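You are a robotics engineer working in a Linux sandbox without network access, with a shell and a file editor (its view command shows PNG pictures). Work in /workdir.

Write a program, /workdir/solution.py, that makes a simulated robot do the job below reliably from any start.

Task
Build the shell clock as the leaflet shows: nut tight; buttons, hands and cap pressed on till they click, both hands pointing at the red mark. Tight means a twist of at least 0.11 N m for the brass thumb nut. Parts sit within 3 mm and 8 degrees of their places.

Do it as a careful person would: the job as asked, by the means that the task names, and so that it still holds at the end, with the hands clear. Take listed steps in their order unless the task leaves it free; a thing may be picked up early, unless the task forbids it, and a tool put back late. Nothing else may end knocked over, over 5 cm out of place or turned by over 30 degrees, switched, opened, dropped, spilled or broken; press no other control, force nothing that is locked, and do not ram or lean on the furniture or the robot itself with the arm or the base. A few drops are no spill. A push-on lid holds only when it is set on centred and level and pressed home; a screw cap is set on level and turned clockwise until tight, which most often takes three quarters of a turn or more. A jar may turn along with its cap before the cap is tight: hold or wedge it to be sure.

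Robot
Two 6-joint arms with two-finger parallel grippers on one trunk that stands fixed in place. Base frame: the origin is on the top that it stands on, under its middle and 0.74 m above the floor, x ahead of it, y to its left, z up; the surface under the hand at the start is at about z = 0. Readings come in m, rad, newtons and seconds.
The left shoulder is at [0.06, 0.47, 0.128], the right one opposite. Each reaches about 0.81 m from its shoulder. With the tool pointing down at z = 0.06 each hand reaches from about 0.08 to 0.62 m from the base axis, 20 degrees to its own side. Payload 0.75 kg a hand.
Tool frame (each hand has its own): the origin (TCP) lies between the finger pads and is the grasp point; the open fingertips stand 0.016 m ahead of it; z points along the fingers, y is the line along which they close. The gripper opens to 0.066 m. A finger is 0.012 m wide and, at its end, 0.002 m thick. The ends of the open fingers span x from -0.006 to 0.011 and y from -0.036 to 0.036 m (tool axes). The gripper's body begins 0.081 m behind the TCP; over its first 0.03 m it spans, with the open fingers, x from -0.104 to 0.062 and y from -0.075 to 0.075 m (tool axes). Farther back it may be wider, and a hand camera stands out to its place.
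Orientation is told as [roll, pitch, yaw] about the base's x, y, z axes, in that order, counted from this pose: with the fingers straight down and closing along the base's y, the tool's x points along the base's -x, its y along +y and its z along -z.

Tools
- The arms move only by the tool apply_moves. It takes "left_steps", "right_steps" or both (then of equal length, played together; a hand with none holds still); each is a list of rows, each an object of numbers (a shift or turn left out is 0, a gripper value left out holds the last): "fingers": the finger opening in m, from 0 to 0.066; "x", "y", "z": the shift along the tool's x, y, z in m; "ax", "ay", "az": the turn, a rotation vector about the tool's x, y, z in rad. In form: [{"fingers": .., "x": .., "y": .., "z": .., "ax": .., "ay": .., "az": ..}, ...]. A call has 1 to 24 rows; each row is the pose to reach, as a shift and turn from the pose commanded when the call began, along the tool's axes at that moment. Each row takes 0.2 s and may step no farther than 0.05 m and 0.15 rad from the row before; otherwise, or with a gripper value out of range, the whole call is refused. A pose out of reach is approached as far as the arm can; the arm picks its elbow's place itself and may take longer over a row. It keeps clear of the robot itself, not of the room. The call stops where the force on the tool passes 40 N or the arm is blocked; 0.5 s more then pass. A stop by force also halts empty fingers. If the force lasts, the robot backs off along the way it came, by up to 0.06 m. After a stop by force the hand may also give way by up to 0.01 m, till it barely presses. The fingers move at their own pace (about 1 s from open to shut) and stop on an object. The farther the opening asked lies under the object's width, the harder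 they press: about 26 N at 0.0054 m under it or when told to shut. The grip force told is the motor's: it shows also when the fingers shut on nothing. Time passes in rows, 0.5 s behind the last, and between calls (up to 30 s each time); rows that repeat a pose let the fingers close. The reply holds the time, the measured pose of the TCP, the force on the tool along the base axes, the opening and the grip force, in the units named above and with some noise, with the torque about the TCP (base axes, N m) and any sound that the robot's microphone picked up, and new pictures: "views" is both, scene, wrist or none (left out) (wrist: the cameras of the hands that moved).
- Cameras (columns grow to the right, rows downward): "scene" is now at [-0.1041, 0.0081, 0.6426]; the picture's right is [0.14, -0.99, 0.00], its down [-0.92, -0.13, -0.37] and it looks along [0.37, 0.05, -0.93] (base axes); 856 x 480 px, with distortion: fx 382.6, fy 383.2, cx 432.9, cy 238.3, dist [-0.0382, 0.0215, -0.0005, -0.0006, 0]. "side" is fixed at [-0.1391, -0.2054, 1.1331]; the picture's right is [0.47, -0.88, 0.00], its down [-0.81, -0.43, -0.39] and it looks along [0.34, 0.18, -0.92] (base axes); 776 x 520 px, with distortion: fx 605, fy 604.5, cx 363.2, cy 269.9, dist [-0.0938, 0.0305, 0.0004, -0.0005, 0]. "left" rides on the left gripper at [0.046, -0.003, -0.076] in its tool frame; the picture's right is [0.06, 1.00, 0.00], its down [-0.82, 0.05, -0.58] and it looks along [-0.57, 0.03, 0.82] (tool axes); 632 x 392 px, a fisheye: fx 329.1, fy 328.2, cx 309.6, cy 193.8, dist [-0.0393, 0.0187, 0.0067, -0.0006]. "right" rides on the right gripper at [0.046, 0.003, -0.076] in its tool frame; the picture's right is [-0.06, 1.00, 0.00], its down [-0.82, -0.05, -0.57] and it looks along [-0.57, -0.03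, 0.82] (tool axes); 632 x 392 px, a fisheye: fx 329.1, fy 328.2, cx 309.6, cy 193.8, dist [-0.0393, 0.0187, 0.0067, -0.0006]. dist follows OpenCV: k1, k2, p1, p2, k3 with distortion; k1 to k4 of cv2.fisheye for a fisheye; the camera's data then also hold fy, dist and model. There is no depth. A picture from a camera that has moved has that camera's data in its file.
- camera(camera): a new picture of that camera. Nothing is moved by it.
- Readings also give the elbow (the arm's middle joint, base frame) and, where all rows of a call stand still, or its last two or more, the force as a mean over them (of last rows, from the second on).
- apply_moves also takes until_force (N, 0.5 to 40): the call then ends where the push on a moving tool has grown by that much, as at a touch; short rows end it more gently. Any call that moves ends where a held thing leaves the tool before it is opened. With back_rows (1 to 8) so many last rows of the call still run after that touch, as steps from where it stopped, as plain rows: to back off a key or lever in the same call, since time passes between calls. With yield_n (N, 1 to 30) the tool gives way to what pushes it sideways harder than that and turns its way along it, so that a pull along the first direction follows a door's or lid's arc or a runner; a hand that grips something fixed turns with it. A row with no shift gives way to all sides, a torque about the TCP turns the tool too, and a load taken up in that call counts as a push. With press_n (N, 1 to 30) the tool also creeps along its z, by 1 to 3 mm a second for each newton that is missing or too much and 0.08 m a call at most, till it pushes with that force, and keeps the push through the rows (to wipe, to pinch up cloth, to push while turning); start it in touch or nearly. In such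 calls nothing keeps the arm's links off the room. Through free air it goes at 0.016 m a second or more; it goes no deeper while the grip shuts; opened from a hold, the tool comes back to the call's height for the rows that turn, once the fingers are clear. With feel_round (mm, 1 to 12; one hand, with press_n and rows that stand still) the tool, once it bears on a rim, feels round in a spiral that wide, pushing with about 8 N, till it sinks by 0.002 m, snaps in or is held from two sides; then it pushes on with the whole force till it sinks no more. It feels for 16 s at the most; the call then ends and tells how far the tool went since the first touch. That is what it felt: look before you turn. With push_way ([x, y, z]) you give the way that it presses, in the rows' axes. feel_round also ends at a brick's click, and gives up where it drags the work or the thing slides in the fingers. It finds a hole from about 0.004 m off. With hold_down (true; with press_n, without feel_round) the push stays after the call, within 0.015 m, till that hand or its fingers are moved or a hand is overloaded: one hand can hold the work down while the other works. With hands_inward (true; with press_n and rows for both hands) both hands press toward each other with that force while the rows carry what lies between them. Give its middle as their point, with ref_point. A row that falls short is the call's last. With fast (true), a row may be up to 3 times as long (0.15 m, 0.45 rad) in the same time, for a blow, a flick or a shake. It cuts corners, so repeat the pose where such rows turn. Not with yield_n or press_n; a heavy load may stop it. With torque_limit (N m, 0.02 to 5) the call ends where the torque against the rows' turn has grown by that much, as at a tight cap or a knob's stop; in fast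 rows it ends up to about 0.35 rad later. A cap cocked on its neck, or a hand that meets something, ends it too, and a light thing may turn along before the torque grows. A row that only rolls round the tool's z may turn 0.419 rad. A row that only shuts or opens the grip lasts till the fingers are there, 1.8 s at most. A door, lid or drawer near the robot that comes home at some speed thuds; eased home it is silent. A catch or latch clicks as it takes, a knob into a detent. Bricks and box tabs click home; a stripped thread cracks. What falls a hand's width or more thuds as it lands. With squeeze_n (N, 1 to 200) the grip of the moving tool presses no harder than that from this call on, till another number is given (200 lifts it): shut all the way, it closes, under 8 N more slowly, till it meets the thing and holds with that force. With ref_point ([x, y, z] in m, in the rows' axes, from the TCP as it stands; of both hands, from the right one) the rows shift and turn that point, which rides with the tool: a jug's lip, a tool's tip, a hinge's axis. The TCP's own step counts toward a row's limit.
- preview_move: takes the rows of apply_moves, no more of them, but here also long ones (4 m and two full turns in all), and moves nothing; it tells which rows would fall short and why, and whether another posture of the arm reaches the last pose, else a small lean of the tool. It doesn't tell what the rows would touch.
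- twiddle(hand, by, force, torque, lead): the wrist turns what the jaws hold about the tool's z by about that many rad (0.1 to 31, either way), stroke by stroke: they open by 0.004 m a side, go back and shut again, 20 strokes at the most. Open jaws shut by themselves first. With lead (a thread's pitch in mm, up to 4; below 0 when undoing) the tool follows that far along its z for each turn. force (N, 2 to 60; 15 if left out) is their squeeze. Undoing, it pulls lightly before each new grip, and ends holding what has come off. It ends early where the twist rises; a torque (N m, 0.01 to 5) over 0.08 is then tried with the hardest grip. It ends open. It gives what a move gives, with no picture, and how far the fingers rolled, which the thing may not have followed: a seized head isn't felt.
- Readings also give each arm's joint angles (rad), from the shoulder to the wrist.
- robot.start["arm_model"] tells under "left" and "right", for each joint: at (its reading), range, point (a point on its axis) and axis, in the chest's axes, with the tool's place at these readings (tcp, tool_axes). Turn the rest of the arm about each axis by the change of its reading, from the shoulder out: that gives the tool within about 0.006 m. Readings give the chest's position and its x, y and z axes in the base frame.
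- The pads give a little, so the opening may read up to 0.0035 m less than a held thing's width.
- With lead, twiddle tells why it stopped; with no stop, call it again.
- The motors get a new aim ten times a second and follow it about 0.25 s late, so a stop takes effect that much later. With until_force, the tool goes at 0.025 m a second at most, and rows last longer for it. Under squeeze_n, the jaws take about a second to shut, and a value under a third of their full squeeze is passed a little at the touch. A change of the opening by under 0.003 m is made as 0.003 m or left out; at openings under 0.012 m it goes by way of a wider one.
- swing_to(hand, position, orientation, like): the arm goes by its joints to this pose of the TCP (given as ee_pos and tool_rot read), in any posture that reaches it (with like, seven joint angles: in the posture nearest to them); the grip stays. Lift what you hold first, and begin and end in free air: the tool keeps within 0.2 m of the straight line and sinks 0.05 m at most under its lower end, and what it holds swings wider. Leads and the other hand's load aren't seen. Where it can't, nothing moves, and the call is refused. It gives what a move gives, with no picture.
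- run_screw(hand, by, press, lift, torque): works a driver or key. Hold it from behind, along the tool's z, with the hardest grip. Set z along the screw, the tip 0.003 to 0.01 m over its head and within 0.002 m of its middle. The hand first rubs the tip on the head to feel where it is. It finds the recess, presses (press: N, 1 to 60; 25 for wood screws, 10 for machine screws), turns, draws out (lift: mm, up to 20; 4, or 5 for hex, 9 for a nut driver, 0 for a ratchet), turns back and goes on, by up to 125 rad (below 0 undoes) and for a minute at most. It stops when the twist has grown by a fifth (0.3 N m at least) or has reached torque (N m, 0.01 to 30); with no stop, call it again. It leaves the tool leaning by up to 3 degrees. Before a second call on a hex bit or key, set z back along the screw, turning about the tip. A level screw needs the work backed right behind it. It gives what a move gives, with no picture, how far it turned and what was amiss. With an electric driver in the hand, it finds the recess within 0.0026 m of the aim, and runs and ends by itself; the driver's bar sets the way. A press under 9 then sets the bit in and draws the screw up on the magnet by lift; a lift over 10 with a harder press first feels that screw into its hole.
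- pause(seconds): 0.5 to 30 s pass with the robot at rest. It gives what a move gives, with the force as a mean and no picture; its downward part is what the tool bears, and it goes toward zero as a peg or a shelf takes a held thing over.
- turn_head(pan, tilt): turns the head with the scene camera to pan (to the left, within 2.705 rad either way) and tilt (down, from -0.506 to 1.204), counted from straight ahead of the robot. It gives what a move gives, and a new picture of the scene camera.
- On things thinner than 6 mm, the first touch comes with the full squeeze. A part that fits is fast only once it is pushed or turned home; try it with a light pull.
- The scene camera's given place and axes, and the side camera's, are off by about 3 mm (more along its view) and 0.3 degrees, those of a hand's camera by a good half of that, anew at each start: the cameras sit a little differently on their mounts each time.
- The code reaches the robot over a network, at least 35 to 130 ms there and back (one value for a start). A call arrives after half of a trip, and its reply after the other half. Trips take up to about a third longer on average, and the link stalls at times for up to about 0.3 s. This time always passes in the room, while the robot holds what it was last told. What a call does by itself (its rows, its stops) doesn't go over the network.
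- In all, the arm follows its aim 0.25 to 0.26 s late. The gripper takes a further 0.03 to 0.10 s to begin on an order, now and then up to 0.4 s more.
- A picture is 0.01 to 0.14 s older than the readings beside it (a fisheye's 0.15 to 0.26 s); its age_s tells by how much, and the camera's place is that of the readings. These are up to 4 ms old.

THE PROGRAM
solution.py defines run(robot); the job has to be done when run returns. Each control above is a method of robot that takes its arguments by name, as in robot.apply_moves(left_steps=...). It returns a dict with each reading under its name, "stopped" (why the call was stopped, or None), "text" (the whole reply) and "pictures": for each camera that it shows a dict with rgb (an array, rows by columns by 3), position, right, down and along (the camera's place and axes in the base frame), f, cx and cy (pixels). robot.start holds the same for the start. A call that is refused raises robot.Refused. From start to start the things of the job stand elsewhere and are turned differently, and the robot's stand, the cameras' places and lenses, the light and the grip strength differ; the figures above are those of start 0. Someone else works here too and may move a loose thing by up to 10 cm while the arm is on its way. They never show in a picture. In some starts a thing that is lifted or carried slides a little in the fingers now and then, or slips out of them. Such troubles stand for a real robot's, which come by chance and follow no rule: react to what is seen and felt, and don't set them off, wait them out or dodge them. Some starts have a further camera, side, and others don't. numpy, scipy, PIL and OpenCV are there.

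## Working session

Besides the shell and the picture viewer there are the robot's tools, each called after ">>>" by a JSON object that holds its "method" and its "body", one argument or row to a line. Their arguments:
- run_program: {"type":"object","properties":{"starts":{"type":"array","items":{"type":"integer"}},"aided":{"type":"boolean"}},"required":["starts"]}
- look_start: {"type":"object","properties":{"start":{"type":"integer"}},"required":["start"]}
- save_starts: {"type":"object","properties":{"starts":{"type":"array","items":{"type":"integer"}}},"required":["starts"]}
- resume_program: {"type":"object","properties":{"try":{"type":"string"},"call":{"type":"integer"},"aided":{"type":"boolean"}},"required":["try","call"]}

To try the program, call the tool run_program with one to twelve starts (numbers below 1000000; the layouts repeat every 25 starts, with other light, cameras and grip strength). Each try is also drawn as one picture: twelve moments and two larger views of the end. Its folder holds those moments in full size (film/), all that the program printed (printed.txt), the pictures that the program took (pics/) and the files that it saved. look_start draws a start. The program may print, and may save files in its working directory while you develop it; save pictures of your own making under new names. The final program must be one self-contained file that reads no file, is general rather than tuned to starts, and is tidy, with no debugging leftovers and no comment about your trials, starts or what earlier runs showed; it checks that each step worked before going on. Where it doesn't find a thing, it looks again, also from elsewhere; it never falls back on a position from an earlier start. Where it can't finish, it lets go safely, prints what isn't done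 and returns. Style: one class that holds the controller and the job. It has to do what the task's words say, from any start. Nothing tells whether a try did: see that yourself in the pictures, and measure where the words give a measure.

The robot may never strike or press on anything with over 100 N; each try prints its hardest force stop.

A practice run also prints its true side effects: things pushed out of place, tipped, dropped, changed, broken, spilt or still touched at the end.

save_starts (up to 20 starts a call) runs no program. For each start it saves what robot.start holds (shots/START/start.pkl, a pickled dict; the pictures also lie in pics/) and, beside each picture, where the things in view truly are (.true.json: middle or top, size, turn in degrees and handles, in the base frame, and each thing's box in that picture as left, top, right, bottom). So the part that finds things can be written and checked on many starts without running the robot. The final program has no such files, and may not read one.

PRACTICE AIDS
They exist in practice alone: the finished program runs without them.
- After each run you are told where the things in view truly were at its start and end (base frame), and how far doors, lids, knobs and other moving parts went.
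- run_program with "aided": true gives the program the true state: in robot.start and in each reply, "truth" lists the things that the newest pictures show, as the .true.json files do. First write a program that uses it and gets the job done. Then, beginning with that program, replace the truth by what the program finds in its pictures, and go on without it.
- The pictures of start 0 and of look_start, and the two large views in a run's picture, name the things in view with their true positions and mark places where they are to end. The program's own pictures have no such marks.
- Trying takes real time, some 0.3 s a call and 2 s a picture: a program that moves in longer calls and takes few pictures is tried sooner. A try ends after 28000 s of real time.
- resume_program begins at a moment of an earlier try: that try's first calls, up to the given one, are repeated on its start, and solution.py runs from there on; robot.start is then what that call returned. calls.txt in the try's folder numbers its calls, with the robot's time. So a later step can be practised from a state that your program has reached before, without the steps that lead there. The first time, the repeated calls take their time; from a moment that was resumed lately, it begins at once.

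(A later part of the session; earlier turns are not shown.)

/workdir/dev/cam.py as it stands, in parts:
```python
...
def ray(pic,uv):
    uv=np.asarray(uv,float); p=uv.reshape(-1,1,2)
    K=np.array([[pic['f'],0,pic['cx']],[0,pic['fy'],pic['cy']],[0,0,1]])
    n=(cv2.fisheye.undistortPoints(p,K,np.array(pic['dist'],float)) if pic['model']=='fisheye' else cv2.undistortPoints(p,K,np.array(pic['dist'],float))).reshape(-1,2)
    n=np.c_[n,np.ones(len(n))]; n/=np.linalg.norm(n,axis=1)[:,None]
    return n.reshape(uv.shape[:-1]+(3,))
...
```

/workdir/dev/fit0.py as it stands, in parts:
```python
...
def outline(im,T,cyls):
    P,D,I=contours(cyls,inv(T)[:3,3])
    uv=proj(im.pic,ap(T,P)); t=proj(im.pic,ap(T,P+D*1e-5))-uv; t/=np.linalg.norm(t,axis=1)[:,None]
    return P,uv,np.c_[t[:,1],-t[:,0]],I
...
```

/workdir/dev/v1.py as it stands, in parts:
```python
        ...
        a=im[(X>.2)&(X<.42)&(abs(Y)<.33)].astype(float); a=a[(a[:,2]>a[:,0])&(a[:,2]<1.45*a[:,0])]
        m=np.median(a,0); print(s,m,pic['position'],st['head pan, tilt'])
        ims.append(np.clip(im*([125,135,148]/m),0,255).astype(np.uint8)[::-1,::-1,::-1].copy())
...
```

View /workdir/view/a.png

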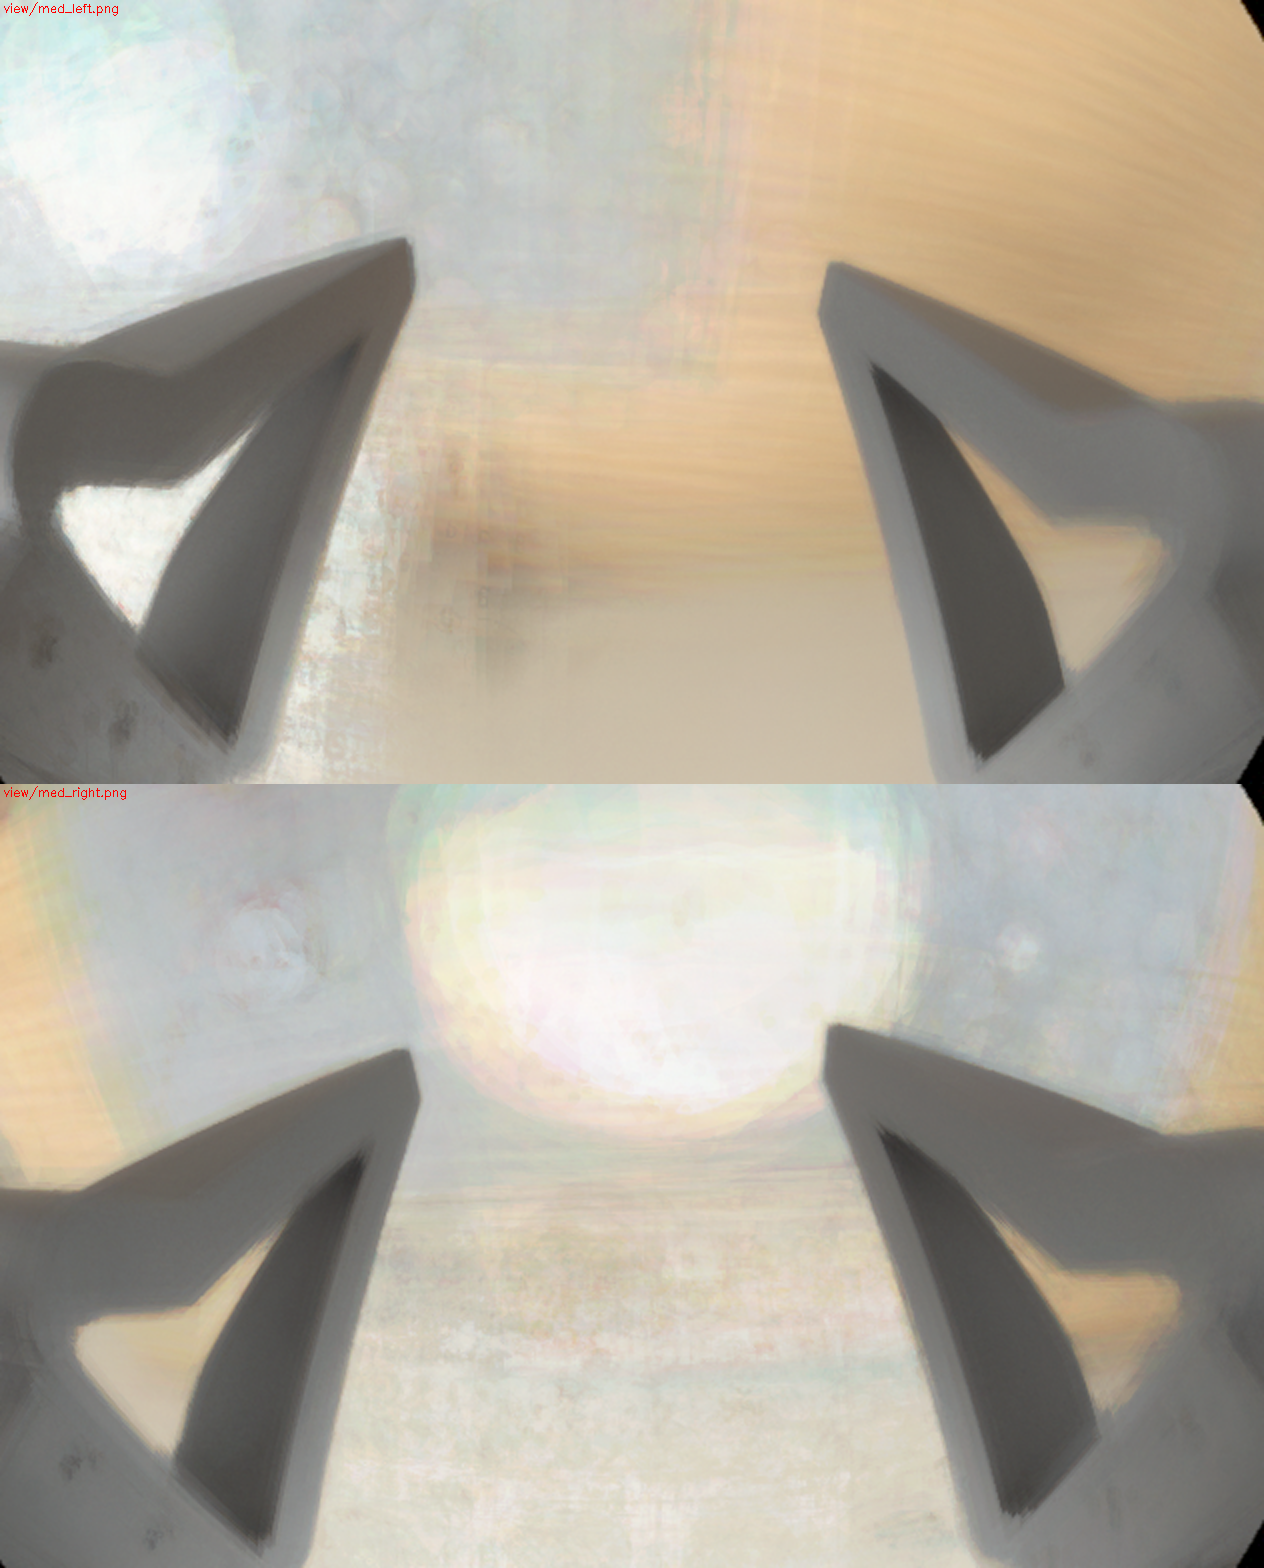

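```bash
mkdir -p /workdir/src; cd /workdir/src; cat > a_head.py <<'E'
"""Build the shell clock of the leaflet with a two-armed robot.

The head camera finds the mat, the clock face and the loose parts. The hand cameras fit
outline models to them, to the held part and to the fingers, and a Kalman filter learns
the arms' joint offsets from every sight of the face. Each part is picked with the tool
leaning only as far as the reach demands, and is passed over the table to the other arm
where one arm cannot do both ends.
"""
from collections import namedtuple
from types import SimpleNamespace

import cv2
import numpy as np
from numpy.linalg import inv, norm
from scipy import ndimage
from scipy.optimize import linear_sum_assignment

# ---------------------------------------------------------------- the kit (metres)

MAT_TOP = 0.012
FACE_TOP = 0.042
FACE_RADIUS = 0.115
PEG_CIRCLE = 0.089
PEG_RADIUS = 0.0029
PEG_HEIGHT = 0.0065
SPINDLE_HEIGHT = 0.045
STAND_HEIGHT = 0.008

# wall: height of the side that is gripped; colour: as a multiple of the mat's.
Kind = namedtuple('Kind', 'radius wall height hole blade colour')
KINDS = {
    'starfish': Kind(0.016, 0.010, 0.013, 0, 0, (1.90, 1.15, 0.55)),
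    'scallop': Kind(0.016, 0.010, 0.016, 0, 0, (1.90, 1.25, 1.28)),
    'cockle': Kind(0.016, 0.010, 0.018, 0, 0, (1.95, 1.82, 1.70)),
    'sea glass': Kind(0.016, 0.010, 0.017, 0, 0, (0.55, 1.05, 0.95)),
    'washer': Kind(0.014, 0.004, 0.004, 0.0045, 0, (1.55, 1.15, 0.78)),
    'sand dollar': Kind(0.027, 0.007, 0.007, 0.0045, 0, (1.90, 1.82, 1.70)),
    'nut': Kind(0.0124, 0.008, 0.008, 0.004, 0, (1.75, 1.50, 0.80)),
    'hour hand': Kind(0.007, 0.007, 0.007, 0.003, 0.050, (0.40, 0.50, 0.95)),
    'minute hand': Kind(0.007, 0.007, 0.007, 0.002, 0.072, (1.65, 0.70, 0.60)),
    'cap': Kind(0.007, 0.008, 0.013, 0, 0, (1.90, 1.82, 1.75)),
}
BUTTONS = ('starfish', 'scallop', 'cockle', 'sea glass')

# The leaflet's steps: a part and the hour of its peg, or None for the spindle.
STEPS = (
    [('starfish', 12)]
    + [('scallop', hour) for hour in (3, 6, 9)]
    + [('cockle', hour) for hour in (1, 5, 7, 11)]
    + [('sea glass', hour) for hour in (2, 4, 8, 10)]
    + [(kind, None) for kind in ('washer', 'sand dollar', 'nut', 'hour hand', 'minute hand', 'cap')]
)

# ---------------------------------------------------------------- the robot

JOINTS = [0, 1, 3, 4, 5, 6]
STIFFNESS = np.array([100, 270, 300, 52, 82, 15.0])         # N m per rad
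SHAKE = np.array([5.5, 12, -11, 13, 3, 7]) / 1000           # rad that free a joint's friction
SAG = np.array([0, 0.04, 0.04, 0, 0, 0])                    # rad per metre of lever
FULL_OPENING = 0.066
PAD = np.array([0.0025, 0, 0.016])                          # middle of the fingertips' edge
# A finger's edge as its camera sees it, y counted outward from the pad.
FINGER = np.array([[0.0192, 0.0219, -0.0356], [0.0075, 0.0018, 0.016],
                   [0.0075, 0.0003, 0.016], [-0.0025, 0.0003, 0.016], [0.0, 0.002, -0.05]])

E
cat > b_geom.py <<'E'

# ---------------------------------------------------------------- geometry

def frame(position=(0, 0, 0), turn=(0, 0, 0)):
    """The 4 x 4 pose with this position and rotation vector."""
    pose = np.eye(4)
    pose[:3, :3] = cv2.Rodrigues(np.array(turn, float))[0]
    pose[:3, 3] = position
    return pose


def frame_of_axes(position, axes):
    """The pose whose x, y and z axes are nearest to the three given ones."""
    left, _, right = np.linalg.svd(np.array(axes, float).T)
    pose = frame(position)
    pose[:3, :3] = left @ right
    return pose


def twist(pose):
    """Position and rotation vector of a pose, as six numbers."""
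    turn = pose[:3, :3]
    axis = np.array([turn[2, 1] - turn[1, 2], turn[0, 2] - turn[2, 0], turn[1, 0] - turn[0, 1]])
    angle = np.arctan2(norm(axis), np.trace(turn) - 1)
    return np.r_[pose[:3, 3], axis * angle / max(norm(axis), 1e-12)]


def apply(pose, points):
    return np.asarray(points, float) @ pose[:3, :3].T + pose[:3, 3]


def level(x, y, z, heading=0.0):
    return frame((x, y, z), (0, 0, heading))


def raised(pose, height):
    return frame((0, 0, height)) @ pose


def heading_of(vector):
    return np.arctan2(vector[1], vector[0])


def slant_of(pose):
    """The angle between a pose's z axis and the vertical."""
    return np.arccos(np.clip(pose[2, 2], -1, 1))


def wrap(angle):
    return (angle + np.pi) % (2 * np.pi) - np.pi


def spread_of(*deviations):
    return np.diag(np.square(np.hstack(deviations)))


DOWN = np.diag([-1.0, 1, -1, 1])


def tool_frame(position, rotation):
    """The pose that a reading's position and [roll, pitch, yaw] tell."""
    roll, pitch, yaw = rotation
    return frame(position, (0, 0, yaw)) @ frame(turn=(0, pitch, 0)) @ frame(turn=(roll, 0, 0)) @ DOWN


def grasp(kind, tilt, tips):
    """The tool's pose in a part's frame, leaning along its x, the lower corner of the tips so high."""
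    middle = max(KINDS[kind].wall / 2, tips + 0.002)
    overlap = (middle - tips - 0.005 * abs(np.sin(tilt))) / np.cos(tilt)
    return frame((0, 0, middle), (0, -tilt, 0)) @ DOWN @ frame(np.array([0, 0, overlap]) - PAD)


def forward(chain, angles):
    """The tool's pose and Jacobian at these joint angles."""
    pose, axes, points = np.eye(4), [], []
    for axis, point, angle in zip(chain.axes, chain.points, angles - chain.angles):
        axes.append(pose[:3, :3] @ axis)
        points.append(apply(pose, point))
        joint = frame(turn=axis * angle)
        joint[:3, 3] = point - joint[:3, :3] @ point
        pose = pose @ joint
    pose = pose @ chain.tool
    return pose, np.vstack([np.cross(axes, pose[:3, 3] - np.array(points)).T, np.array(axes).T])


def inverse(chain, pose, angles=None):
    """Joint angles for a pose, near the given ones or else with the elbow up; None if there are none."""
    if angles is None:
        wrist = apply(pose, (0, 0, -chain.hand_length)) - chain.shoulder
        if norm(wrist) > chain.length - 0.001:
            return None
        bearing = heading_of(wrist)
        bend = 2 * np.arccos(norm(wrist) / chain.length)
        shoulder = np.pi / 2 - np.arctan2(wrist[2], norm(wrist[:2])) - bend / 2
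        roll = wrap(heading_of([pose[1, 1], -pose[0, 1]]) - bearing)
        angles = [-bearing, shoulder, bend, 0, np.pi - shoulder - bend, roll]
    angles = np.array(angles, float)
    for _ in range(25):
        reached, jacobian = forward(chain, angles)
        miss = np.r_[pose[:3, 3] - reached[:3, 3], twist(pose @ inv(reached))[3:]]
        if norm(miss) < 1e-6:
            return angles
        step = np.linalg.solve(jacobian.T @ jacobian + 1e-6 * np.eye(6), jacobian.T @ miss)
        angles += step / max(1, 2 * np.abs(step).max())
    return None

E
cat > c_vision.py <<'E'

# ---------------------------------------------------------------- outlines
# An outline is an array of points on a thing's visible edges, each with the edge's direction.

def circle_edge(x, y, z, radius, count):
    angle = np.arange(count) * 2 * np.pi / count
    cos, sin = np.cos(angle), np.sin(angle)
    return np.c_[x + radius * cos, y + radius * sin, z + 0 * cos, -sin, cos, 0 * cos]


def straight_edges(corners, spacing):
    edges = []
    for start, end in zip(corners[:-1], corners[1:]):
        count = max(1, int(norm(end - start) / spacing))
        edges += [np.r_[start + (end - start) * (i + 0.5) / count, end - start] for i in range(count)]
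    return np.array(edges)


def cylinder_edge(eye, x, y, foot, top, radius, count):
    """The silhouette of an upright cylinder: near side of the foot, far side of the top, flanks."""
    edge = circle_edge(x, y, top, radius, count)
    toward = eye[:2] - (x, y)
    edge[(edge[:, :2] - (x, y)) @ toward > radius ** 2, 2] = foot
    if norm(toward) * (top - foot) > 0.003 * abs(eye[2] - foot) and norm(toward) > 1.5 * radius:
        for side in (-1, 1):
            angle = heading_of(toward) + side * np.arccos(radius / norm(toward))
            flank = np.array([[x + radius * np.cos(angle), y + radius * np.sin(angle), z] for z in (foot, top)])
            edge = np.vstack([edge, straight_edges(flank, 0.002)])
    return edge


def part_outline(kind, eye):
    part = KINDS[kind]
    edges = [cylinder_edge(eye, 0, 0, 0, part.wall, part.radius, 56)]
    if part.hole:
        edges.append(circle_edge(0, 0, part.height, part.hole, 16))
    if part.blade:
        for side in (-1, 1):
            edges.append(straight_edges(np.array([[0.009, side * 0.002, 0.001],
                                                  [0.7 * part.blade, side * 0.004, 0.001],
                                                  [part.blade, 0, 0.001]]), 0.002))
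    return np.vstack(edges)


def peg_place(hour):
    """A peg's x and y in the face's frame, whose x points at the red mark."""
    return PEG_CIRCLE * np.cos(hour * np.pi / 6), -PEG_CIRCLE * np.sin(hour * np.pi / 6)


def face_outline(done, eye):
    """The rim, the pegs and the spindle, with the parts that are on them."""
    edges = [circle_edge(0, 0, 0, FACE_RADIUS, 180)]
    taken = {hour: kind for kind, hour in done}
    for hour in range(1, 13):
        if hour in taken:
            button = KINDS[taken[hour]]
            edges.append(cylinder_edge(eye, *peg_place(hour), 0, button.wall, button.radius, 24))
        else:
            edges.append(cylinder_edge(eye, *peg_place(hour), 0, PEG_HEIGHT, PEG_RADIUS, 12))
    return np.vstack(edges)


def finger_corners(opening, side):
    return (FINGER + (0, opening / 2, 0)) * (1, side, 1)


def finger_outline(opening):
    return np.vstack([straight_edges(finger_corners(opening, side), 0.0015) for side in (-1, 1)])


# ---------------------------------------------------------------- pictures

def project(lens, points):
    """The pixels of points that are given in the camera's frame."""
    x, y, z = np.moveaxis(points, -1, 0)
    k = lens['dist']
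    if lens['model'] == 'fisheye':
        radius = np.hypot(x, y) + 1e-12
        angle = np.minimum(np.arctan2(radius, z), 1.5)
        scale = angle * np.polyval([k[3], k[2], k[1], k[0], 1], angle ** 2) / radius
        x, y = x * scale, y * scale
    else:
        x, y = x / np.maximum(z, 1e-3), y / np.maximum(z, 1e-3)
        square = np.minimum(x * x + y * y, 4)
        scale = np.polyval([k[4], k[1], k[0], 1], square)
        x, y = (x * scale + 2 * k[2] * x * y + k[3] * (square + 2 * x * x),
                y * scale + k[2] * (square + 2 * y * y) + 2 * k[3] * x * y)
    return np.stack([x * lens['f'] + lens['cx'], y * lens['fy'] + lens['cy']], -1)


def camera_frame(picture):
    return frame_of_axes(picture['position'], [picture[axis] for axis in ('right', 'down', 'along')])


def sample(image, pixels):
    """The image's values at an array of pixels; zero outside it."""
    flat = np.float32(pixels).reshape(-1, pixels.shape[-2], 2)
    values = cv2.remap(image, flat, None, cv2.INTER_LINEAR)
    return values.reshape(pixels.shape[:-1] + image.shape[2:])


def lab_of(rgb):
    return cv2.cvtColor(np.float32(np.clip(rgb, 0, 255)) / 255, cv2.COLOR_RGB2Lab) * np.float32([1, 1.3, 1.3])


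def gradients(rgb):
    lab = cv2.GaussianBlur(lab_of(rgb), (0, 0), 0.8)
    return [cv2.Sobel(lab, cv2.CV_32F, dx, 1 - dx, ksize=3, scale=1 / 8) for dx in (1, 0)]


def edge_maps(slopes, count, full):
    """For so many directions, how clearly (0 to 1) an edge runs across each at every pixel."""
    across, down = slopes
    xx, xy, yy = (across * across).sum(2), (across * down).sum(2), (down * down).sum(2)
    total = xx + yy + 1e-6
    strength = np.minimum(np.sqrt(total) / full, 1)
    angles = np.arange(count) * np.pi / count
    return np.float32([strength * ((xx * c * c + 2 * xy * c * s + yy * s * s) / total) ** 2
                       for c, s in zip(np.cos(angles), np.sin(angles))])


def make_view(picture, pose, clear):
    """A picture made ready for fitting: its camera's pose, and the pixels that nothing hides."""
    slopes = gradients(picture['rgb'])
    coarse = np.array([cv2.GaussianBlur(cv2.dilate(edges, np.ones((3, 3))), (0, 0), 1.5)
                       for edges in edge_maps(slopes, 8, 4)])
    return SimpleNamespace(lens=picture, rgb=picture['rgb'], pose=pose, clear=clear, slopes=slopes, coarse=coarse)


def sight_lines(view, outline, pose):
    """The outline's visible pixels, their normals, and how they move as the pose takes a small step."""
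    edge = outline(inv(pose)[:3, 3])
    pixels = project(view.lens, apply(pose, edge[:, :3]))
    seen = sample(view.clear, pixels) > 0.99 if len(edge) else []
    edge, pixels = edge[seen], pixels[seen]
    steps = [edge[:, 3:]] + list(np.eye(3)) + [np.cross(axis, edge[:, :3]) for axis in np.eye(3)]
    moves = [(project(view.lens, apply(pose, edge[:, :3] + 1e-6 * step)) - pixels) / 1e-6 for step in steps]
    normals = moves[0][:, ::-1] * (1, -1) / (norm(moves[0], axis=1, keepdims=True) + 1e-9)
    return pixels, normals, np.stack(moves[1:], -1)


def nearest_edges(view, pixels, normals, reach):
    """For each pixel, how far along its normal the likeliest edge lies, and how far to trust it."""
    offsets = np.arange(-reach, reach + 0.01, 0.5)
    line = pixels[:, None] + normals[:, None] * offsets[:, None]
    slope = sum(sample(view.slopes[i], line) * normals[:, i, None, None] for i in (0, 1))
    strength = norm(slope, axis=2) * (sample(view.clear, line) > 0.99)
    before, at, after = strength[:, :-2], strength[:, 1:-1], strength[:, 2:]
    peaks = (at >= before) & (at > after) & (before > 0) & (after > 0)
    merit = peaks * (np.minimum(at, 8) + 0.1 * at) * np.exp(-0.85 * (offsets[1:-1] / reach) ** 2)
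    rows, best = np.arange(len(pixels)), merit.argmax(1)
    before, at, after = before[rows, best], at[rows, best], after[rows, best]
    shift = 0.25 * (before - after) / np.minimum(before - 2 * at + after, -1e-6)
    return offsets[best + 1] + np.clip(shift, -0.5, 0.5), np.clip((at - 1) / 2, 0, 1) * peaks[rows, best]


def refine(view, outline, expected, spread, step, reaches):
    """Pull an outline onto the picture's edges, starting one step from its expected pose."""
    prior = inv(spread)
    for reach in reaches:
        pixels, normals, moves = sight_lines(view, outline, expected @ frame(step[:3], step[3:]))
        if len(pixels) < 12:
            return SimpleNamespace(score=0, merit=-np.inf)
        offsets, trust = nearest_edges(view, pixels, normals, reach)
        slopes = np.einsum('ni,nij->nj', normals, moves)
        misses = offsets
        for _ in range(4):
            weights = 2 * trust / (1 + (4 * misses / reach) ** 2)
            information = slopes.T @ (slopes * weights[:, None]) + prior
            change = np.linalg.solve(information, slopes.T @ (weights * offsets) - prior @ step)
            misses = offsets - slopes @ change
        step = step + change
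    score = np.sum(trust * np.exp(-misses ** 2 / 2)) / max(len(pixels), 24)
    return SimpleNamespace(pose=expected @ frame(step[:3], step[3:]), step=step, spread=inv(information),
                           score=score, merit=score - 0.004 * step @ prior @ step, count=len(pixels))


def fit(view, outline, expected, spread):
    """The pose, in the camera's frame, at which an outline lies best on the picture's edges.

    The spread is the covariance of a step, in the thing's own frame, from the expected pose.
    The result's score is the share of the visible outline that found an edge.
    """
    pixels, normals, moves = sight_lines(view, outline, expected)
    if len(pixels) < 12:
        return SimpleNamespace(score=0, merit=-np.inf)
    steps = 1.3 * np.random.default_rng(0).normal(size=(3000, 6)) @ np.linalg.cholesky(spread).T
    every = 1 + len(pixels) // 120
    shifts = np.einsum('nij,kj->kni', moves[::every], steps)
    places = np.clip(np.int32(np.rint(pixels[::every] + shifts)), 0, np.array(view.clear.shape[::-1]) - 1)
    columns, rows = places[..., 0], places[..., 1]
    directions = np.int32(np.rint(heading_of(normals[::every].T) * 8 / np.pi)) % 8
    merits = (view.coarse[directions, rows, columns] * view.clear[rows, columns]).mean(1)
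    starts = [np.zeros(6)]
    for _ in range(5):
        best = merits.argmax()
        starts.append(steps[best])
        merits[norm(shifts - shifts[best], axis=2).mean(1) < 4] = -1
    fits = [refine(view, outline, expected, spread, start, (8, 6, 4, 3, 3)) for start in starts]
    return max(fits, key=lambda found: found.merit)


def finger_mask(lens, mount, opening):
    """One where a hand camera looks past its fingers, zero elsewhere."""
    height, width = lens['rgb'].shape[:2]
    columns, rows = np.meshgrid(np.arange(width) - lens['cx'], np.arange(height) - lens['cy'])
    clear = np.float32(np.hypot(columns, rows) < 1.04 * lens['f'])
    for side, border in ((-1, 0), (1, width)):
        corners = finger_corners(opening, side)
        edge = project(lens, apply(inv(mount), straight_edges(corners, 0.001)[:, :3]))
        shape = np.vstack([[[border, edge[0, 1] - 6]], edge, [[edge[-1, 0], height], [border, height]]])
        cv2.fillPoly(clear, [np.int32(np.rint(shape))], 0)
    return cv2.erode(clear, np.ones((7, 7)), borderValue=0)

E
cd ../dev; cat > f2.py <<'E'
import pickle,os,sys
src=''.join(open('/workdir/src/'+f).read() for f in ('a_head.py','b_geom.py','c_vision.py')); exec(src)
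np.set_printoptions(precision=2,suppress=True,linewidth=200)
from scipy.spatial.transform import Rotation as Rot
from scipy.optimize import least_squares
views=[]
for h,sg in (('left',-1),('right',1)):
    M=frame((.0464,sg*.003,-.076),Rot.from_euler('xyz',[-35.1,0,90+sg*3.45],degrees=True).as_rotvec())
    sts=[pickle.load(open(f'../shots/{s}/start.pkl','rb')) for s in os.listdir('../shots')]
    pic=dict(sts[0]['pictures'][h]); pic['rgb']=np.uint8(np.median([s['pictures'][h]['rgb'] for s in sts],0))
    views.append((make_view(pic,None,cv2.erode(np.ones((392,632),np.float32),np.ones((9,9)),borderValue=0)),M))
F0=FINGER.copy()
def model(p):
    F=F0.copy(); F[0,:2]+=p[0:2]; F[1:3,0]+=p[2]; F[1,1]+=p[3]; F[2,1]+=p[4]; F[3,:2]+=p[5:7]; F[4,:2]+=p[7:9]; return F
def pts(F):
    return np.vstack([[ (F[i]+(F[i+1]-F[i])*f+(0,.033,0))*(1,sd,1) for i,n in ((0,30),(2,8),(3,40)) for f in (np.arange(n)+.5)/n] for sd in (-1,1)])
def tang(F): return np.vstack([[ (F[i+1]-F[i])*(1,sd,1) for i,n in ((0,30),(2,8),(3,40)) for f in range(n)] for sd in (-1,1)])
p=np.zeros(9)
for reach in (20,12,8,5,4,4):
    obs=[]
    for v,M in views:
        F=model(p); P=pts(F); uv=project(v.lens,apply(inv(M),P)); t=project(v.lens,apply(inv(M),P+1e-5*tang(F)))-uv; n=t[:,::-1]*(1,-1)/norm(t,axis=1)[:,None]
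        off,tr=nearest_edges(v,uv,n,reach); obs.append((uv+n*off[:,None],n,tr))
    def res(p): return np.concatenate([((project(v.lens,apply(inv(M),pts(model(p))))-o[0])*o[1]).sum(1)*o[2] for (v,M),o in zip(views,obs)]+[p*200])
    r=least_squares(res,p,loss='cauchy',f_scale=reach/4,x_scale=.001); p=r.x; print(reach,p*1000,np.median(abs(r.fun)))
print(model(p)*1000); print(r.fun[:156].round(1))
FINGER=model(p)
for s in list(range(12)):
  st=pickle.load(open(f'../shots/{s}/start.pkl','rb')); o=[]
  for h,sg in (('left',-1),('right',1)):
    pic=st['pictures'][h]; M=inv(tool_frame(st[h+'_ee_pos'],st[h+'_tool_rot']))@camera_frame(pic)
    v=make_view(pic,None,views[0][0].clear)
    f=fit(v,lambda e:finger_outline(st[h+'_opening']),inv(M),spread_of([.0015]*3,[.002]*3))
    o+=[h,round(f.score,2),f.step[:3]*1000,np.degrees(f.step[3:]),np.sqrt(np.diag(f.spread))[:3]*1000]
  print(s,*o)
E
python f2.py
```

```text
20 [ 0.02  0.47 -0.11  4.19 -0.78 -1.38 -0.42 -2.74 -1.98] 0.9341109542576824
12 [ -0.13   0.95  -0.22   4.46  -0.88  -2.25  -0.03 -10.19   2.28] 0.9447762630214188
8 [ -0.05   0.69  -0.21   4.41  -1.    -2.69   0.3  -14.13   4.53] 0.9288832209177982
5 [  0.     0.38  -0.28   4.7   -1.01  -2.82   0.42 -15.33   4.98] 0.7499721559704522
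4 [  0.06   0.12  -0.2    4.4   -1.01  -2.77   0.39 -17.9    6.37] 0.6772816591343194
4 [  0.18  -0.39  -0.25   4.63  -1.02  -2.82   0.41 -19.54   7.3 ] 0.6465572167191347
[[ 19.38  21.51 -35.6 ]
 [  7.25   6.43  16.  ]
 [  7.25  -0.72  16.  ]
 [ -5.32   0.71  16.  ]
 [-19.54   9.3  -50.  ]]
[ 0.  -0.9 -1.  -1.  -1.2 -1.4 -1.2 -1.1 -1.3 -1.4 -1.3 -1.3 -0.8 -0.8 -0.9 -0.9 -0.8 -0.9 -0.7 -0.8 -0.8 -0.6 -0.8 -0.8 -0.8 -0.6 -0.6 -0.5 -0.4 -0.4  1.8  1.3  0.7  0.2  0.2  1.1  1.9  3.2  0.
 -0.8  3.1  2.8  2.3  2.   1.7  1.3  0.8  0.1 -0.1 -0.7 -1.2 -1.4  0.   0.  -2.2  0.3 -1.1 -0.7  0.  -0.6  0.8  0.  -0.1  0.  -0.  -0.  -0.  -0.   3.7  3.2  2.4  1.6  1.   0.5  0.  -1.  -1.6 -2.
  1.7  1.   0.5  1.   0.9  0.9  0.7  0.6  0.7  0.9  0.5  0.7  0.6  0.4  0.2  0.5  0.4  0.3  0.3  0.1  0.1  0.3  0.4  0.1  0.2  0.2  0.3  0.4  0.4  0.2  0.7  1.2  1.7  2.   2.4  2.4  1.3 -0.9 -1.5
 -1.  -0.5  0.1  0.7  1.2  1.4  1.9  2.7  3.   3.4  0.   0.   0.  -0.   0.  -0.  -0.   0.   0.   0.   0.  -0.  -0.  -0.  -0.  -0.  -0.1 -0.  -0.  -4.2 -3.3 -2.6 -2.2 -1.6 -1.  -0.2  0.6  1.   1.7]
0 left 0.54 [0.84 1.77 0.2 ] [ 0.08  0.06 -0.01] [0.06 0.06 0.19] right 0.55 [ 0.64 -0.12 -1.53] [ 0.04  0.06 -0.15] [0.06 0.06 0.19]
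1 left 0.55 [ 0.75 -0.7  -1.12] [ 0.07 -0.02  0.02] [0.06 0.06 0.19] right 0.54 [ 0.26  1.27 -1.39] [-0.15  0.01  0.14] [0.06 0.06 0.19]
2 left 0.55 [ 0.29 -0.1  -0.96] [ 0.01 -0.03  0.16] [0.06 0.06 0.19] right 0.53 [-1.4  -0.89 -0.78] [-0.04 -0.11  0.08] [0.07 0.07 0.21]
3 left 0.53 [ 0.22  0.31 -2.52] [0.02 0.04 0.12] [0.06 0.06 0.19] right 0.55 [ 0.7  -0.05  2.91] [-0.    0.01 -0.18] [0.07 0.06 0.2 ]
4 left 0.54 [-1.1  -0.16  0.24] [ 0.11  0.01 -0.02] [0.07 0.06 0.2 ] right 0.55 [ 0.89 -0.57 -0.36] [-0.03  0.11 -0.05] [0.06 0.06 0.19]
5 left 0.53 [ 2.16  1.43 -0.04] [ 0.04 -0.04  0.05] [0.06 0.06 0.2 ] right 0.55 [-0.01 -0.    0.51] [-0.06  0.07 -0.01] [0.06 0.06 0.19]
6 left 0.54 [ 1.76 -1.96  0.6 ] [ 0.1  -0.11 -0.15] [0.06 0.06 0.19] right 0.55 [0.59 0.31 0.58] [-0.01 -0.08 -0.01] [0.06 0.06 0.19]
7 left 0.54 [ 1.36  0.39 -0.75] [0.05 0.04 0.02] [0.06 0.06 0.19] right 0.53 [ 1.93  0.39 -3.49] [-0.01  0.09 -0.07] [0.07 0.06 0.2 ]
8 left 0.56 [ 0.39 -0.29  1.08] [ 0.16  0.02 -0.13] [0.06 0.06 0.19] right 0.55 [-0.23 -0.36 -0.3 ] [ 0.11 -0.07 -0.27] [0.06 0.06 0.19]
9 left 0.55 [-0.78 -0.36  0.27] [ 0.06 -0.    0.05] [0.07 0.06 0.2 ] right 0.55 [ 1.71 -0.91  1.04] [-0.09  0.17  0.03] [0.06 0.06 0.19]
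10 left 0.55 [-2.28 -0.32  2.2 ] [-0.02 -0.14  0.07] [0.07 0.06 0.19] right 0.56 [-1.99 -0.19  2.11] [-0.04 -0.08  0.03] [0.07 0.06 0.2 ]
11 left 0.54 [-0.09  0.85 -3.12] [ 0.02 -0.13  0.1 ] [0.06 0.06 0.19] right 0.54 [-0.54 -2.95  0.41] [ 0.01  0.   -0.08] [0.07 0.06 0.19]
```

```bash
cd /workdir/dev; cat > f3.py <<'E'
exec(open('f2.py').read().split('F0=')[0])
from cam import ray
for v,M in views:
    g=cv2.GaussianBlur(np.float32(v.rgb).mean(2),(0,0),.7); gx=cv2.Sobel(g,cv2.CV_32F,1,0)
    for sd in (-1,1):
        out=[]
        for r in (126,132,138,144,150,156,162,170,185,200,230,260,300,340,380):
            row=gx[r]*-sd; lo,hi=(100,260) if sd<0 else (370,520)
            j=lo+row[lo:hi].argmax(); a,b,c=row[j-1:j+2]; u=j+.5*(a-c)/(a-2*b+c)
            d=M[:3,:3]@ray(v.lens,np.array([u,r],float)); t=(sd*.0335-M[1,3])/d[1]; P=M[:3,3]+t*d
            out.append('%d:(%.1f,%.1f)'%(r,P[0]*1000,P[2]*1000))
        print(sd,*out)
E
python f3.py
```

```text
-1 126:(5.2,17.6) 132:(3.0,17.7) 138:(0.7,18.0) 144:(-0.9,16.7) 150:(-2.1,14.8) 156:(-2.6,11.7) 162:(-3.0,8.6) 170:(-3.5,4.7) 185:(-4.5,-1.9) 200:(-5.9,-7.3) 230:(-8.4,-16.9) 260:(-9.5,-26.6) 300:(-11.5,-37.3) 340:(-13.2,-47.0) 380:(-14.0,-56.3)
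1 126:(-15.4,74.0) 132:(6.2,19.6) 138:(4.0,19.6) 144:(1.7,19.7) 150:(-0.5,19.5) 156:(-2.7,19.3) 162:(-3.7,16.9) 170:(-4.4,12.7) 185:(-5.6,5.8) 200:(-6.8,-0.5) 230:(-8.7,-12.0) 260:(-2.6,-29.4) 300:(-4.6,-39.4) 340:(-6.4,-48.5) 380:(-7.3,-57.4)
-1 126:(1.3,35.8) 132:(6.8,18.2) 138:(4.5,18.4) 144:(2.2,18.6) 150:(0.0,18.5) 156:(-2.2,18.3) 162:(-3.3,16.1) 170:(-4.2,12.4) 185:(-5.5,5.5) 200:(-6.6,-0.7) 230:(-8.6,-12.1) 260:(-10.4,-21.8) 300:(-12.6,-33.2) 340:(-14.1,-43.8) 380:(-15.9,-53.3)
1 126:(5.0,18.0) 132:(2.7,18.3) 138:(0.6,18.2) 144:(-1.7,18.3) 150:(-2.9,16.3) 156:(-3.5,13.2) 162:(-4.0,10.3) 170:(-4.6,6.4) 185:(-5.6,-0.2) 200:(-6.6,-6.3) 230:(-8.2,-17.2) 260:(-9.9,-26.2) 300:(-11.4,-37.4) 340:(-12.9,-47.2) 380:(-12.8,-56.9)
```

```bash
cd /workdir/dev; cat > f4.py <<'E'
exec(open('f2.py').read().split('F0=')[0])
F0=np.array([[19.4,21.5,-35.6],[7.5,2.5,16],[7.9,-.5,16],[-1.6,-.5,16],[-4.2,-.5,3.6],[-7.2,-.5,-13.7],[-14.2,-.5,-54]])/1000
def model(p):
    F=F0.copy(); F[0,:2]+=p[0:2]; F[1:3,0]+=p[2]; F[1,1]+=p[3]; F[2:,1]+=p[4]; F[3,0]+=p[5]; F[4,0]+=p[6]; F[5,0]+=p[7]; F[6,0]+=p[8]; return F
SEG=((0,30),(1,1),(2,8),(3,10),(4,12),(5,15))
def pts(F):
    return np.vstack([[ (F[i]+(F[i+1]-F[i])*f+(0,.033,0))*(1,sd,1) for i,n in SEG for f in (np.arange(n)+.5)/n] for sd in (-1,1)])
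def tang(F): return np.vstack([[ (F[i+1]-F[i])*(1,sd,1) for i,n in SEG for f in range(n)] for sd in (-1,1)])
p=np.zeros(9)
for reach in (8,5,4,4):
    obs=[]
    for v,M in views:
        F=model(p); P=pts(F); uv=project(v.lens,apply(inv(M),P)); t=project(v.lens,apply(inv(M),P+1e-5*tang(F)))-uv; n=t[:,::-1]*(1,-1)/norm(t,axis=1)[:,None]
        off,tr=nearest_edges(v,uv,n,reach); obs.append((uv+n*off[:,None],n,tr))
    def res(p): return np.concatenate([((project(v.lens,apply(inv(M),pts(model(p))))-o[0])*o[1]).sum(1)*o[2] for (v,M),o in zip(views,obs)]+[p*200])
    r=least_squares(res,p,loss='cauchy',f_scale=reach/4,x_scale=.001); p=r.x; print(reach,p*1000,np.median(abs(r.fun)))
print(model(p)*1000); print(r.fun[:304].round(1).reshape(4,-1)[:,::2])
FINGER=model(p); S=[]
for s in os.listdir('../shots'):
  st=pickle.load(open(f'../shots/{s}/start.pkl','rb')); o=[]
  for h,sg in (('left',-1),('right',1)):
    pic=st['pictures'][h]; M=inv(tool_frame(st[h+'_ee_pos'],st[h+'_tool_rot']))@camera_frame(pic)
    v=make_view(pic,None,views[0][0].clear)
    f=fit(v,lambda e:finger_outline(st[h+'_opening']),inv(M),spread_of([.0015]*3,[.002]*3))
    S.append(np.r_[f.score,f.step[:3]*1000,np.degrees(f.step[3:])])
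S=np.array(S); print(S[::2].mean(0),S[1::2].mean(0),S.std(0),S.min(0))
E
python f4.py
```

```text
8 [-0.32  1.36  0.38  1.54  0.4  -0.31 -0.14 -0.06  0.01] 0.8520189577311984
5 [-0.41  1.61  0.59  0.74  0.39 -0.32 -0.24 -0.29 -0.22] 0.7490696120376144
4 [-0.46  1.79  0.5   1.06  0.36 -0.27 -0.29 -0.42 -0.2 ] 0.7041755260045647
4 [-0.42  1.71  0.54  0.86  0.35 -0.26 -0.26 -0.37 -0.23] 0.6550277938192002
[[ 18.98  23.21 -35.6 ]
 [  8.04   3.36  16.  ]
 [  8.44  -0.15  16.  ]
 [ -1.86  -0.15  16.  ]
 [ -4.46  -0.15   3.6 ]
 [ -7.57  -0.15 -13.7 ]
 [-14.43  -0.15 -54.  ]]
[[ 0.  -0.8 -1.2 -1.1 -1.  -1.1 -0.9 -0.7 -0.9 -0.7 -0.6 -0.8 -1.  -0.6 -0.5 -0.8  0.4  0.2  0.4  2.3  2.1  2.4  1.7  2.6  3.3  3.3  3.6 -0.2 -1.1  1.5  2.5  2.   2.5  2.9  1.5  2.5 -1.8  3.3]
 [ 3.4  0.4  0.8  0.6  0.7  0.5  0.5  0.4  0.3  0.4  0.3  0.1  0.1  0.2  0.2  0.5  2.1  2.   1.7  1.5  1.1  0.8  0.9  0.6  0.7  0.5  0.6  0.7  0.4  0.3  0.4  0.5  0.3  0.3  0.4  0.2  0.3 -0.4]
 [ 1.   0.8  0.6  0.6  0.5  0.7  0.8  0.8  0.5  0.6  0.6  0.3  0.8  0.6  0.8  0.7 -0.5 -0.9 -0.8 -0.5 -0.3 -0.1 -0.3 -0.3 -0.2 -0.1 -0.3 -0.4 -0.3 -0.1 -0.2 -0.6 -0.4 -0.5 -0.9 -0.5 -0.1 -1. ]
 [ 0.3 -1.3 -1.3 -1.4 -0.9 -0.9 -0.9 -1.1 -0.9 -0.6 -0.5 -0.1 -0.   0.  -0.6 -0.3  0.1  0.1  0.4 -0.  -0.6 -0.8 -0.8 -0.9 -1.  -1.4 -1.3 -2.  -1.8 -2.1 -2.2 -2.8 -2.2 -2.  -1.6 -3.5  0.2 -3.6]]
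[ 0.88  0.86 -0.6  -1.84 -0.12 -0.06 -0.11] [ 0.88  0.8   0.28 -2.24  0.19 -0.04  0.09] [0.02 1.46 1.07 1.55 0.19 0.1  0.16] [ 0.82 -2.09 -3.01 -6.02 -0.35 -0.28 -0.34]
```

```bash
cd /workdir/dev; cat > f5.py <<'E'
exec(open('f4.py').read().split('p=np.zeros(9)')[0])
clear=views[0][0].clear; data=[]
for s in sorted(os.listdir('../shots'))[:30]:
  st=pickle.load(open(f'../shots/{s}/start.pkl','rb'))
  for h in ('left','right'):
    pic=st['pictures'][h]; M=inv(tool_frame(st[h+'_ee_pos'],st[h+'_tool_rot']))@camera_frame(pic)
    v=make_view(pic,None,clear); v.coarse=v.coarse.astype(np.float16); data.append((v,M))
p=np.array([-.4,1.7,.5,.9,1,-.26,-.26,-.37,-.23])/1000
for it in range(4):
    FINGER=model(p); S=[];obs=[]
    for v,M in data:
        f=fit(v,lambda e:finger_outline(.066),inv(M),spread_of([.0015]*3,[.002]*3)); S.append(np.r_[f.score,f.step])
        P=pts(FINGER); uv=project(v.lens,apply(f.pose,P)); t=project(v.lens,apply(f.pose,P+1e-5*tang(FINGER)))-uv; n=t[:,::-1]*(1,-1)/norm(t,axis=1)[:,None]
        off,tr=nearest_edges(v,uv,n,3); obs.append((uv+n*off[:,None],n,tr,inv(M),f.step))
    S=np.array(S); m=S.mean(0)[1:]; print(S[:,0].mean(),S[:,0].min(),S[::2,1:].mean(0)*1000,S[1::2,1:].mean(0)*1000,S[:,1:].std(0)*1000)
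    lens=data[0][0].lens; Ts=[o[3]@frame((o[4]-m)[:3],(o[4]-m)[3:]) for o in obs]
    def res(p):
        P=pts(model(p)); return np.concatenate([((project(lens,apply(T,P))-o[0])*o[1]).sum(1)*o[2] for T,o in zip(Ts,obs)]+[p*200])
    r=least_squares(res,p,loss='cauchy',f_scale=1.5,x_scale=.001); p=r.x; print(np.median(abs(r.fun)))
print(model(p)*1000)
E
python f5.py
```

```text
0.9125022470442413 0.8433583549628774 [-0.01 -0.52  0.69 -2.07 -0.55 -1.52] [-0.29  0.22  0.42  3.29 -0.38  1.36] [1.39 1.09 1.64 3.26 1.55 2.69]
0.312962748897256
0.964217739774191 0.9103682339502525 [ 0.13 -0.54  0.13 -3.1  -0.15 -1.83] [-0.15  0.24 -0.1   4.35 -0.16  1.69] [1.38 1.09 1.64 4.4  1.77 2.94]
0.34120696048988586
0.9675031229672925 0.9215615168786904 [ 0.14 -0.54  0.1  -3.12  0.03 -1.62] [-0.14  0.24 -0.12  4.41 -0.1   1.47] [1.38 1.09 1.64 4.42 1.91 2.78]
0.33646369967686873
0.9687270773575635 0.9258816509802364 [ 0.14 -0.54  0.1  -3.1  -0.   -1.44] [-0.14  0.23 -0.11  4.42 -0.23  1.28] [1.38 1.09 1.64 4.42 2.01 2.65]
0.3327898661598645
[[ 20.26  18.37 -35.6 ]
 [  8.3    2.46  16.  ]
 [  8.7   -0.19  16.  ]
 [ -1.32  -0.19  16.  ]
 [ -3.45  -0.19   3.6 ]
 [ -6.41  -0.19 -13.7 ]
 [-13.24  -0.19 -54.  ]]
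```

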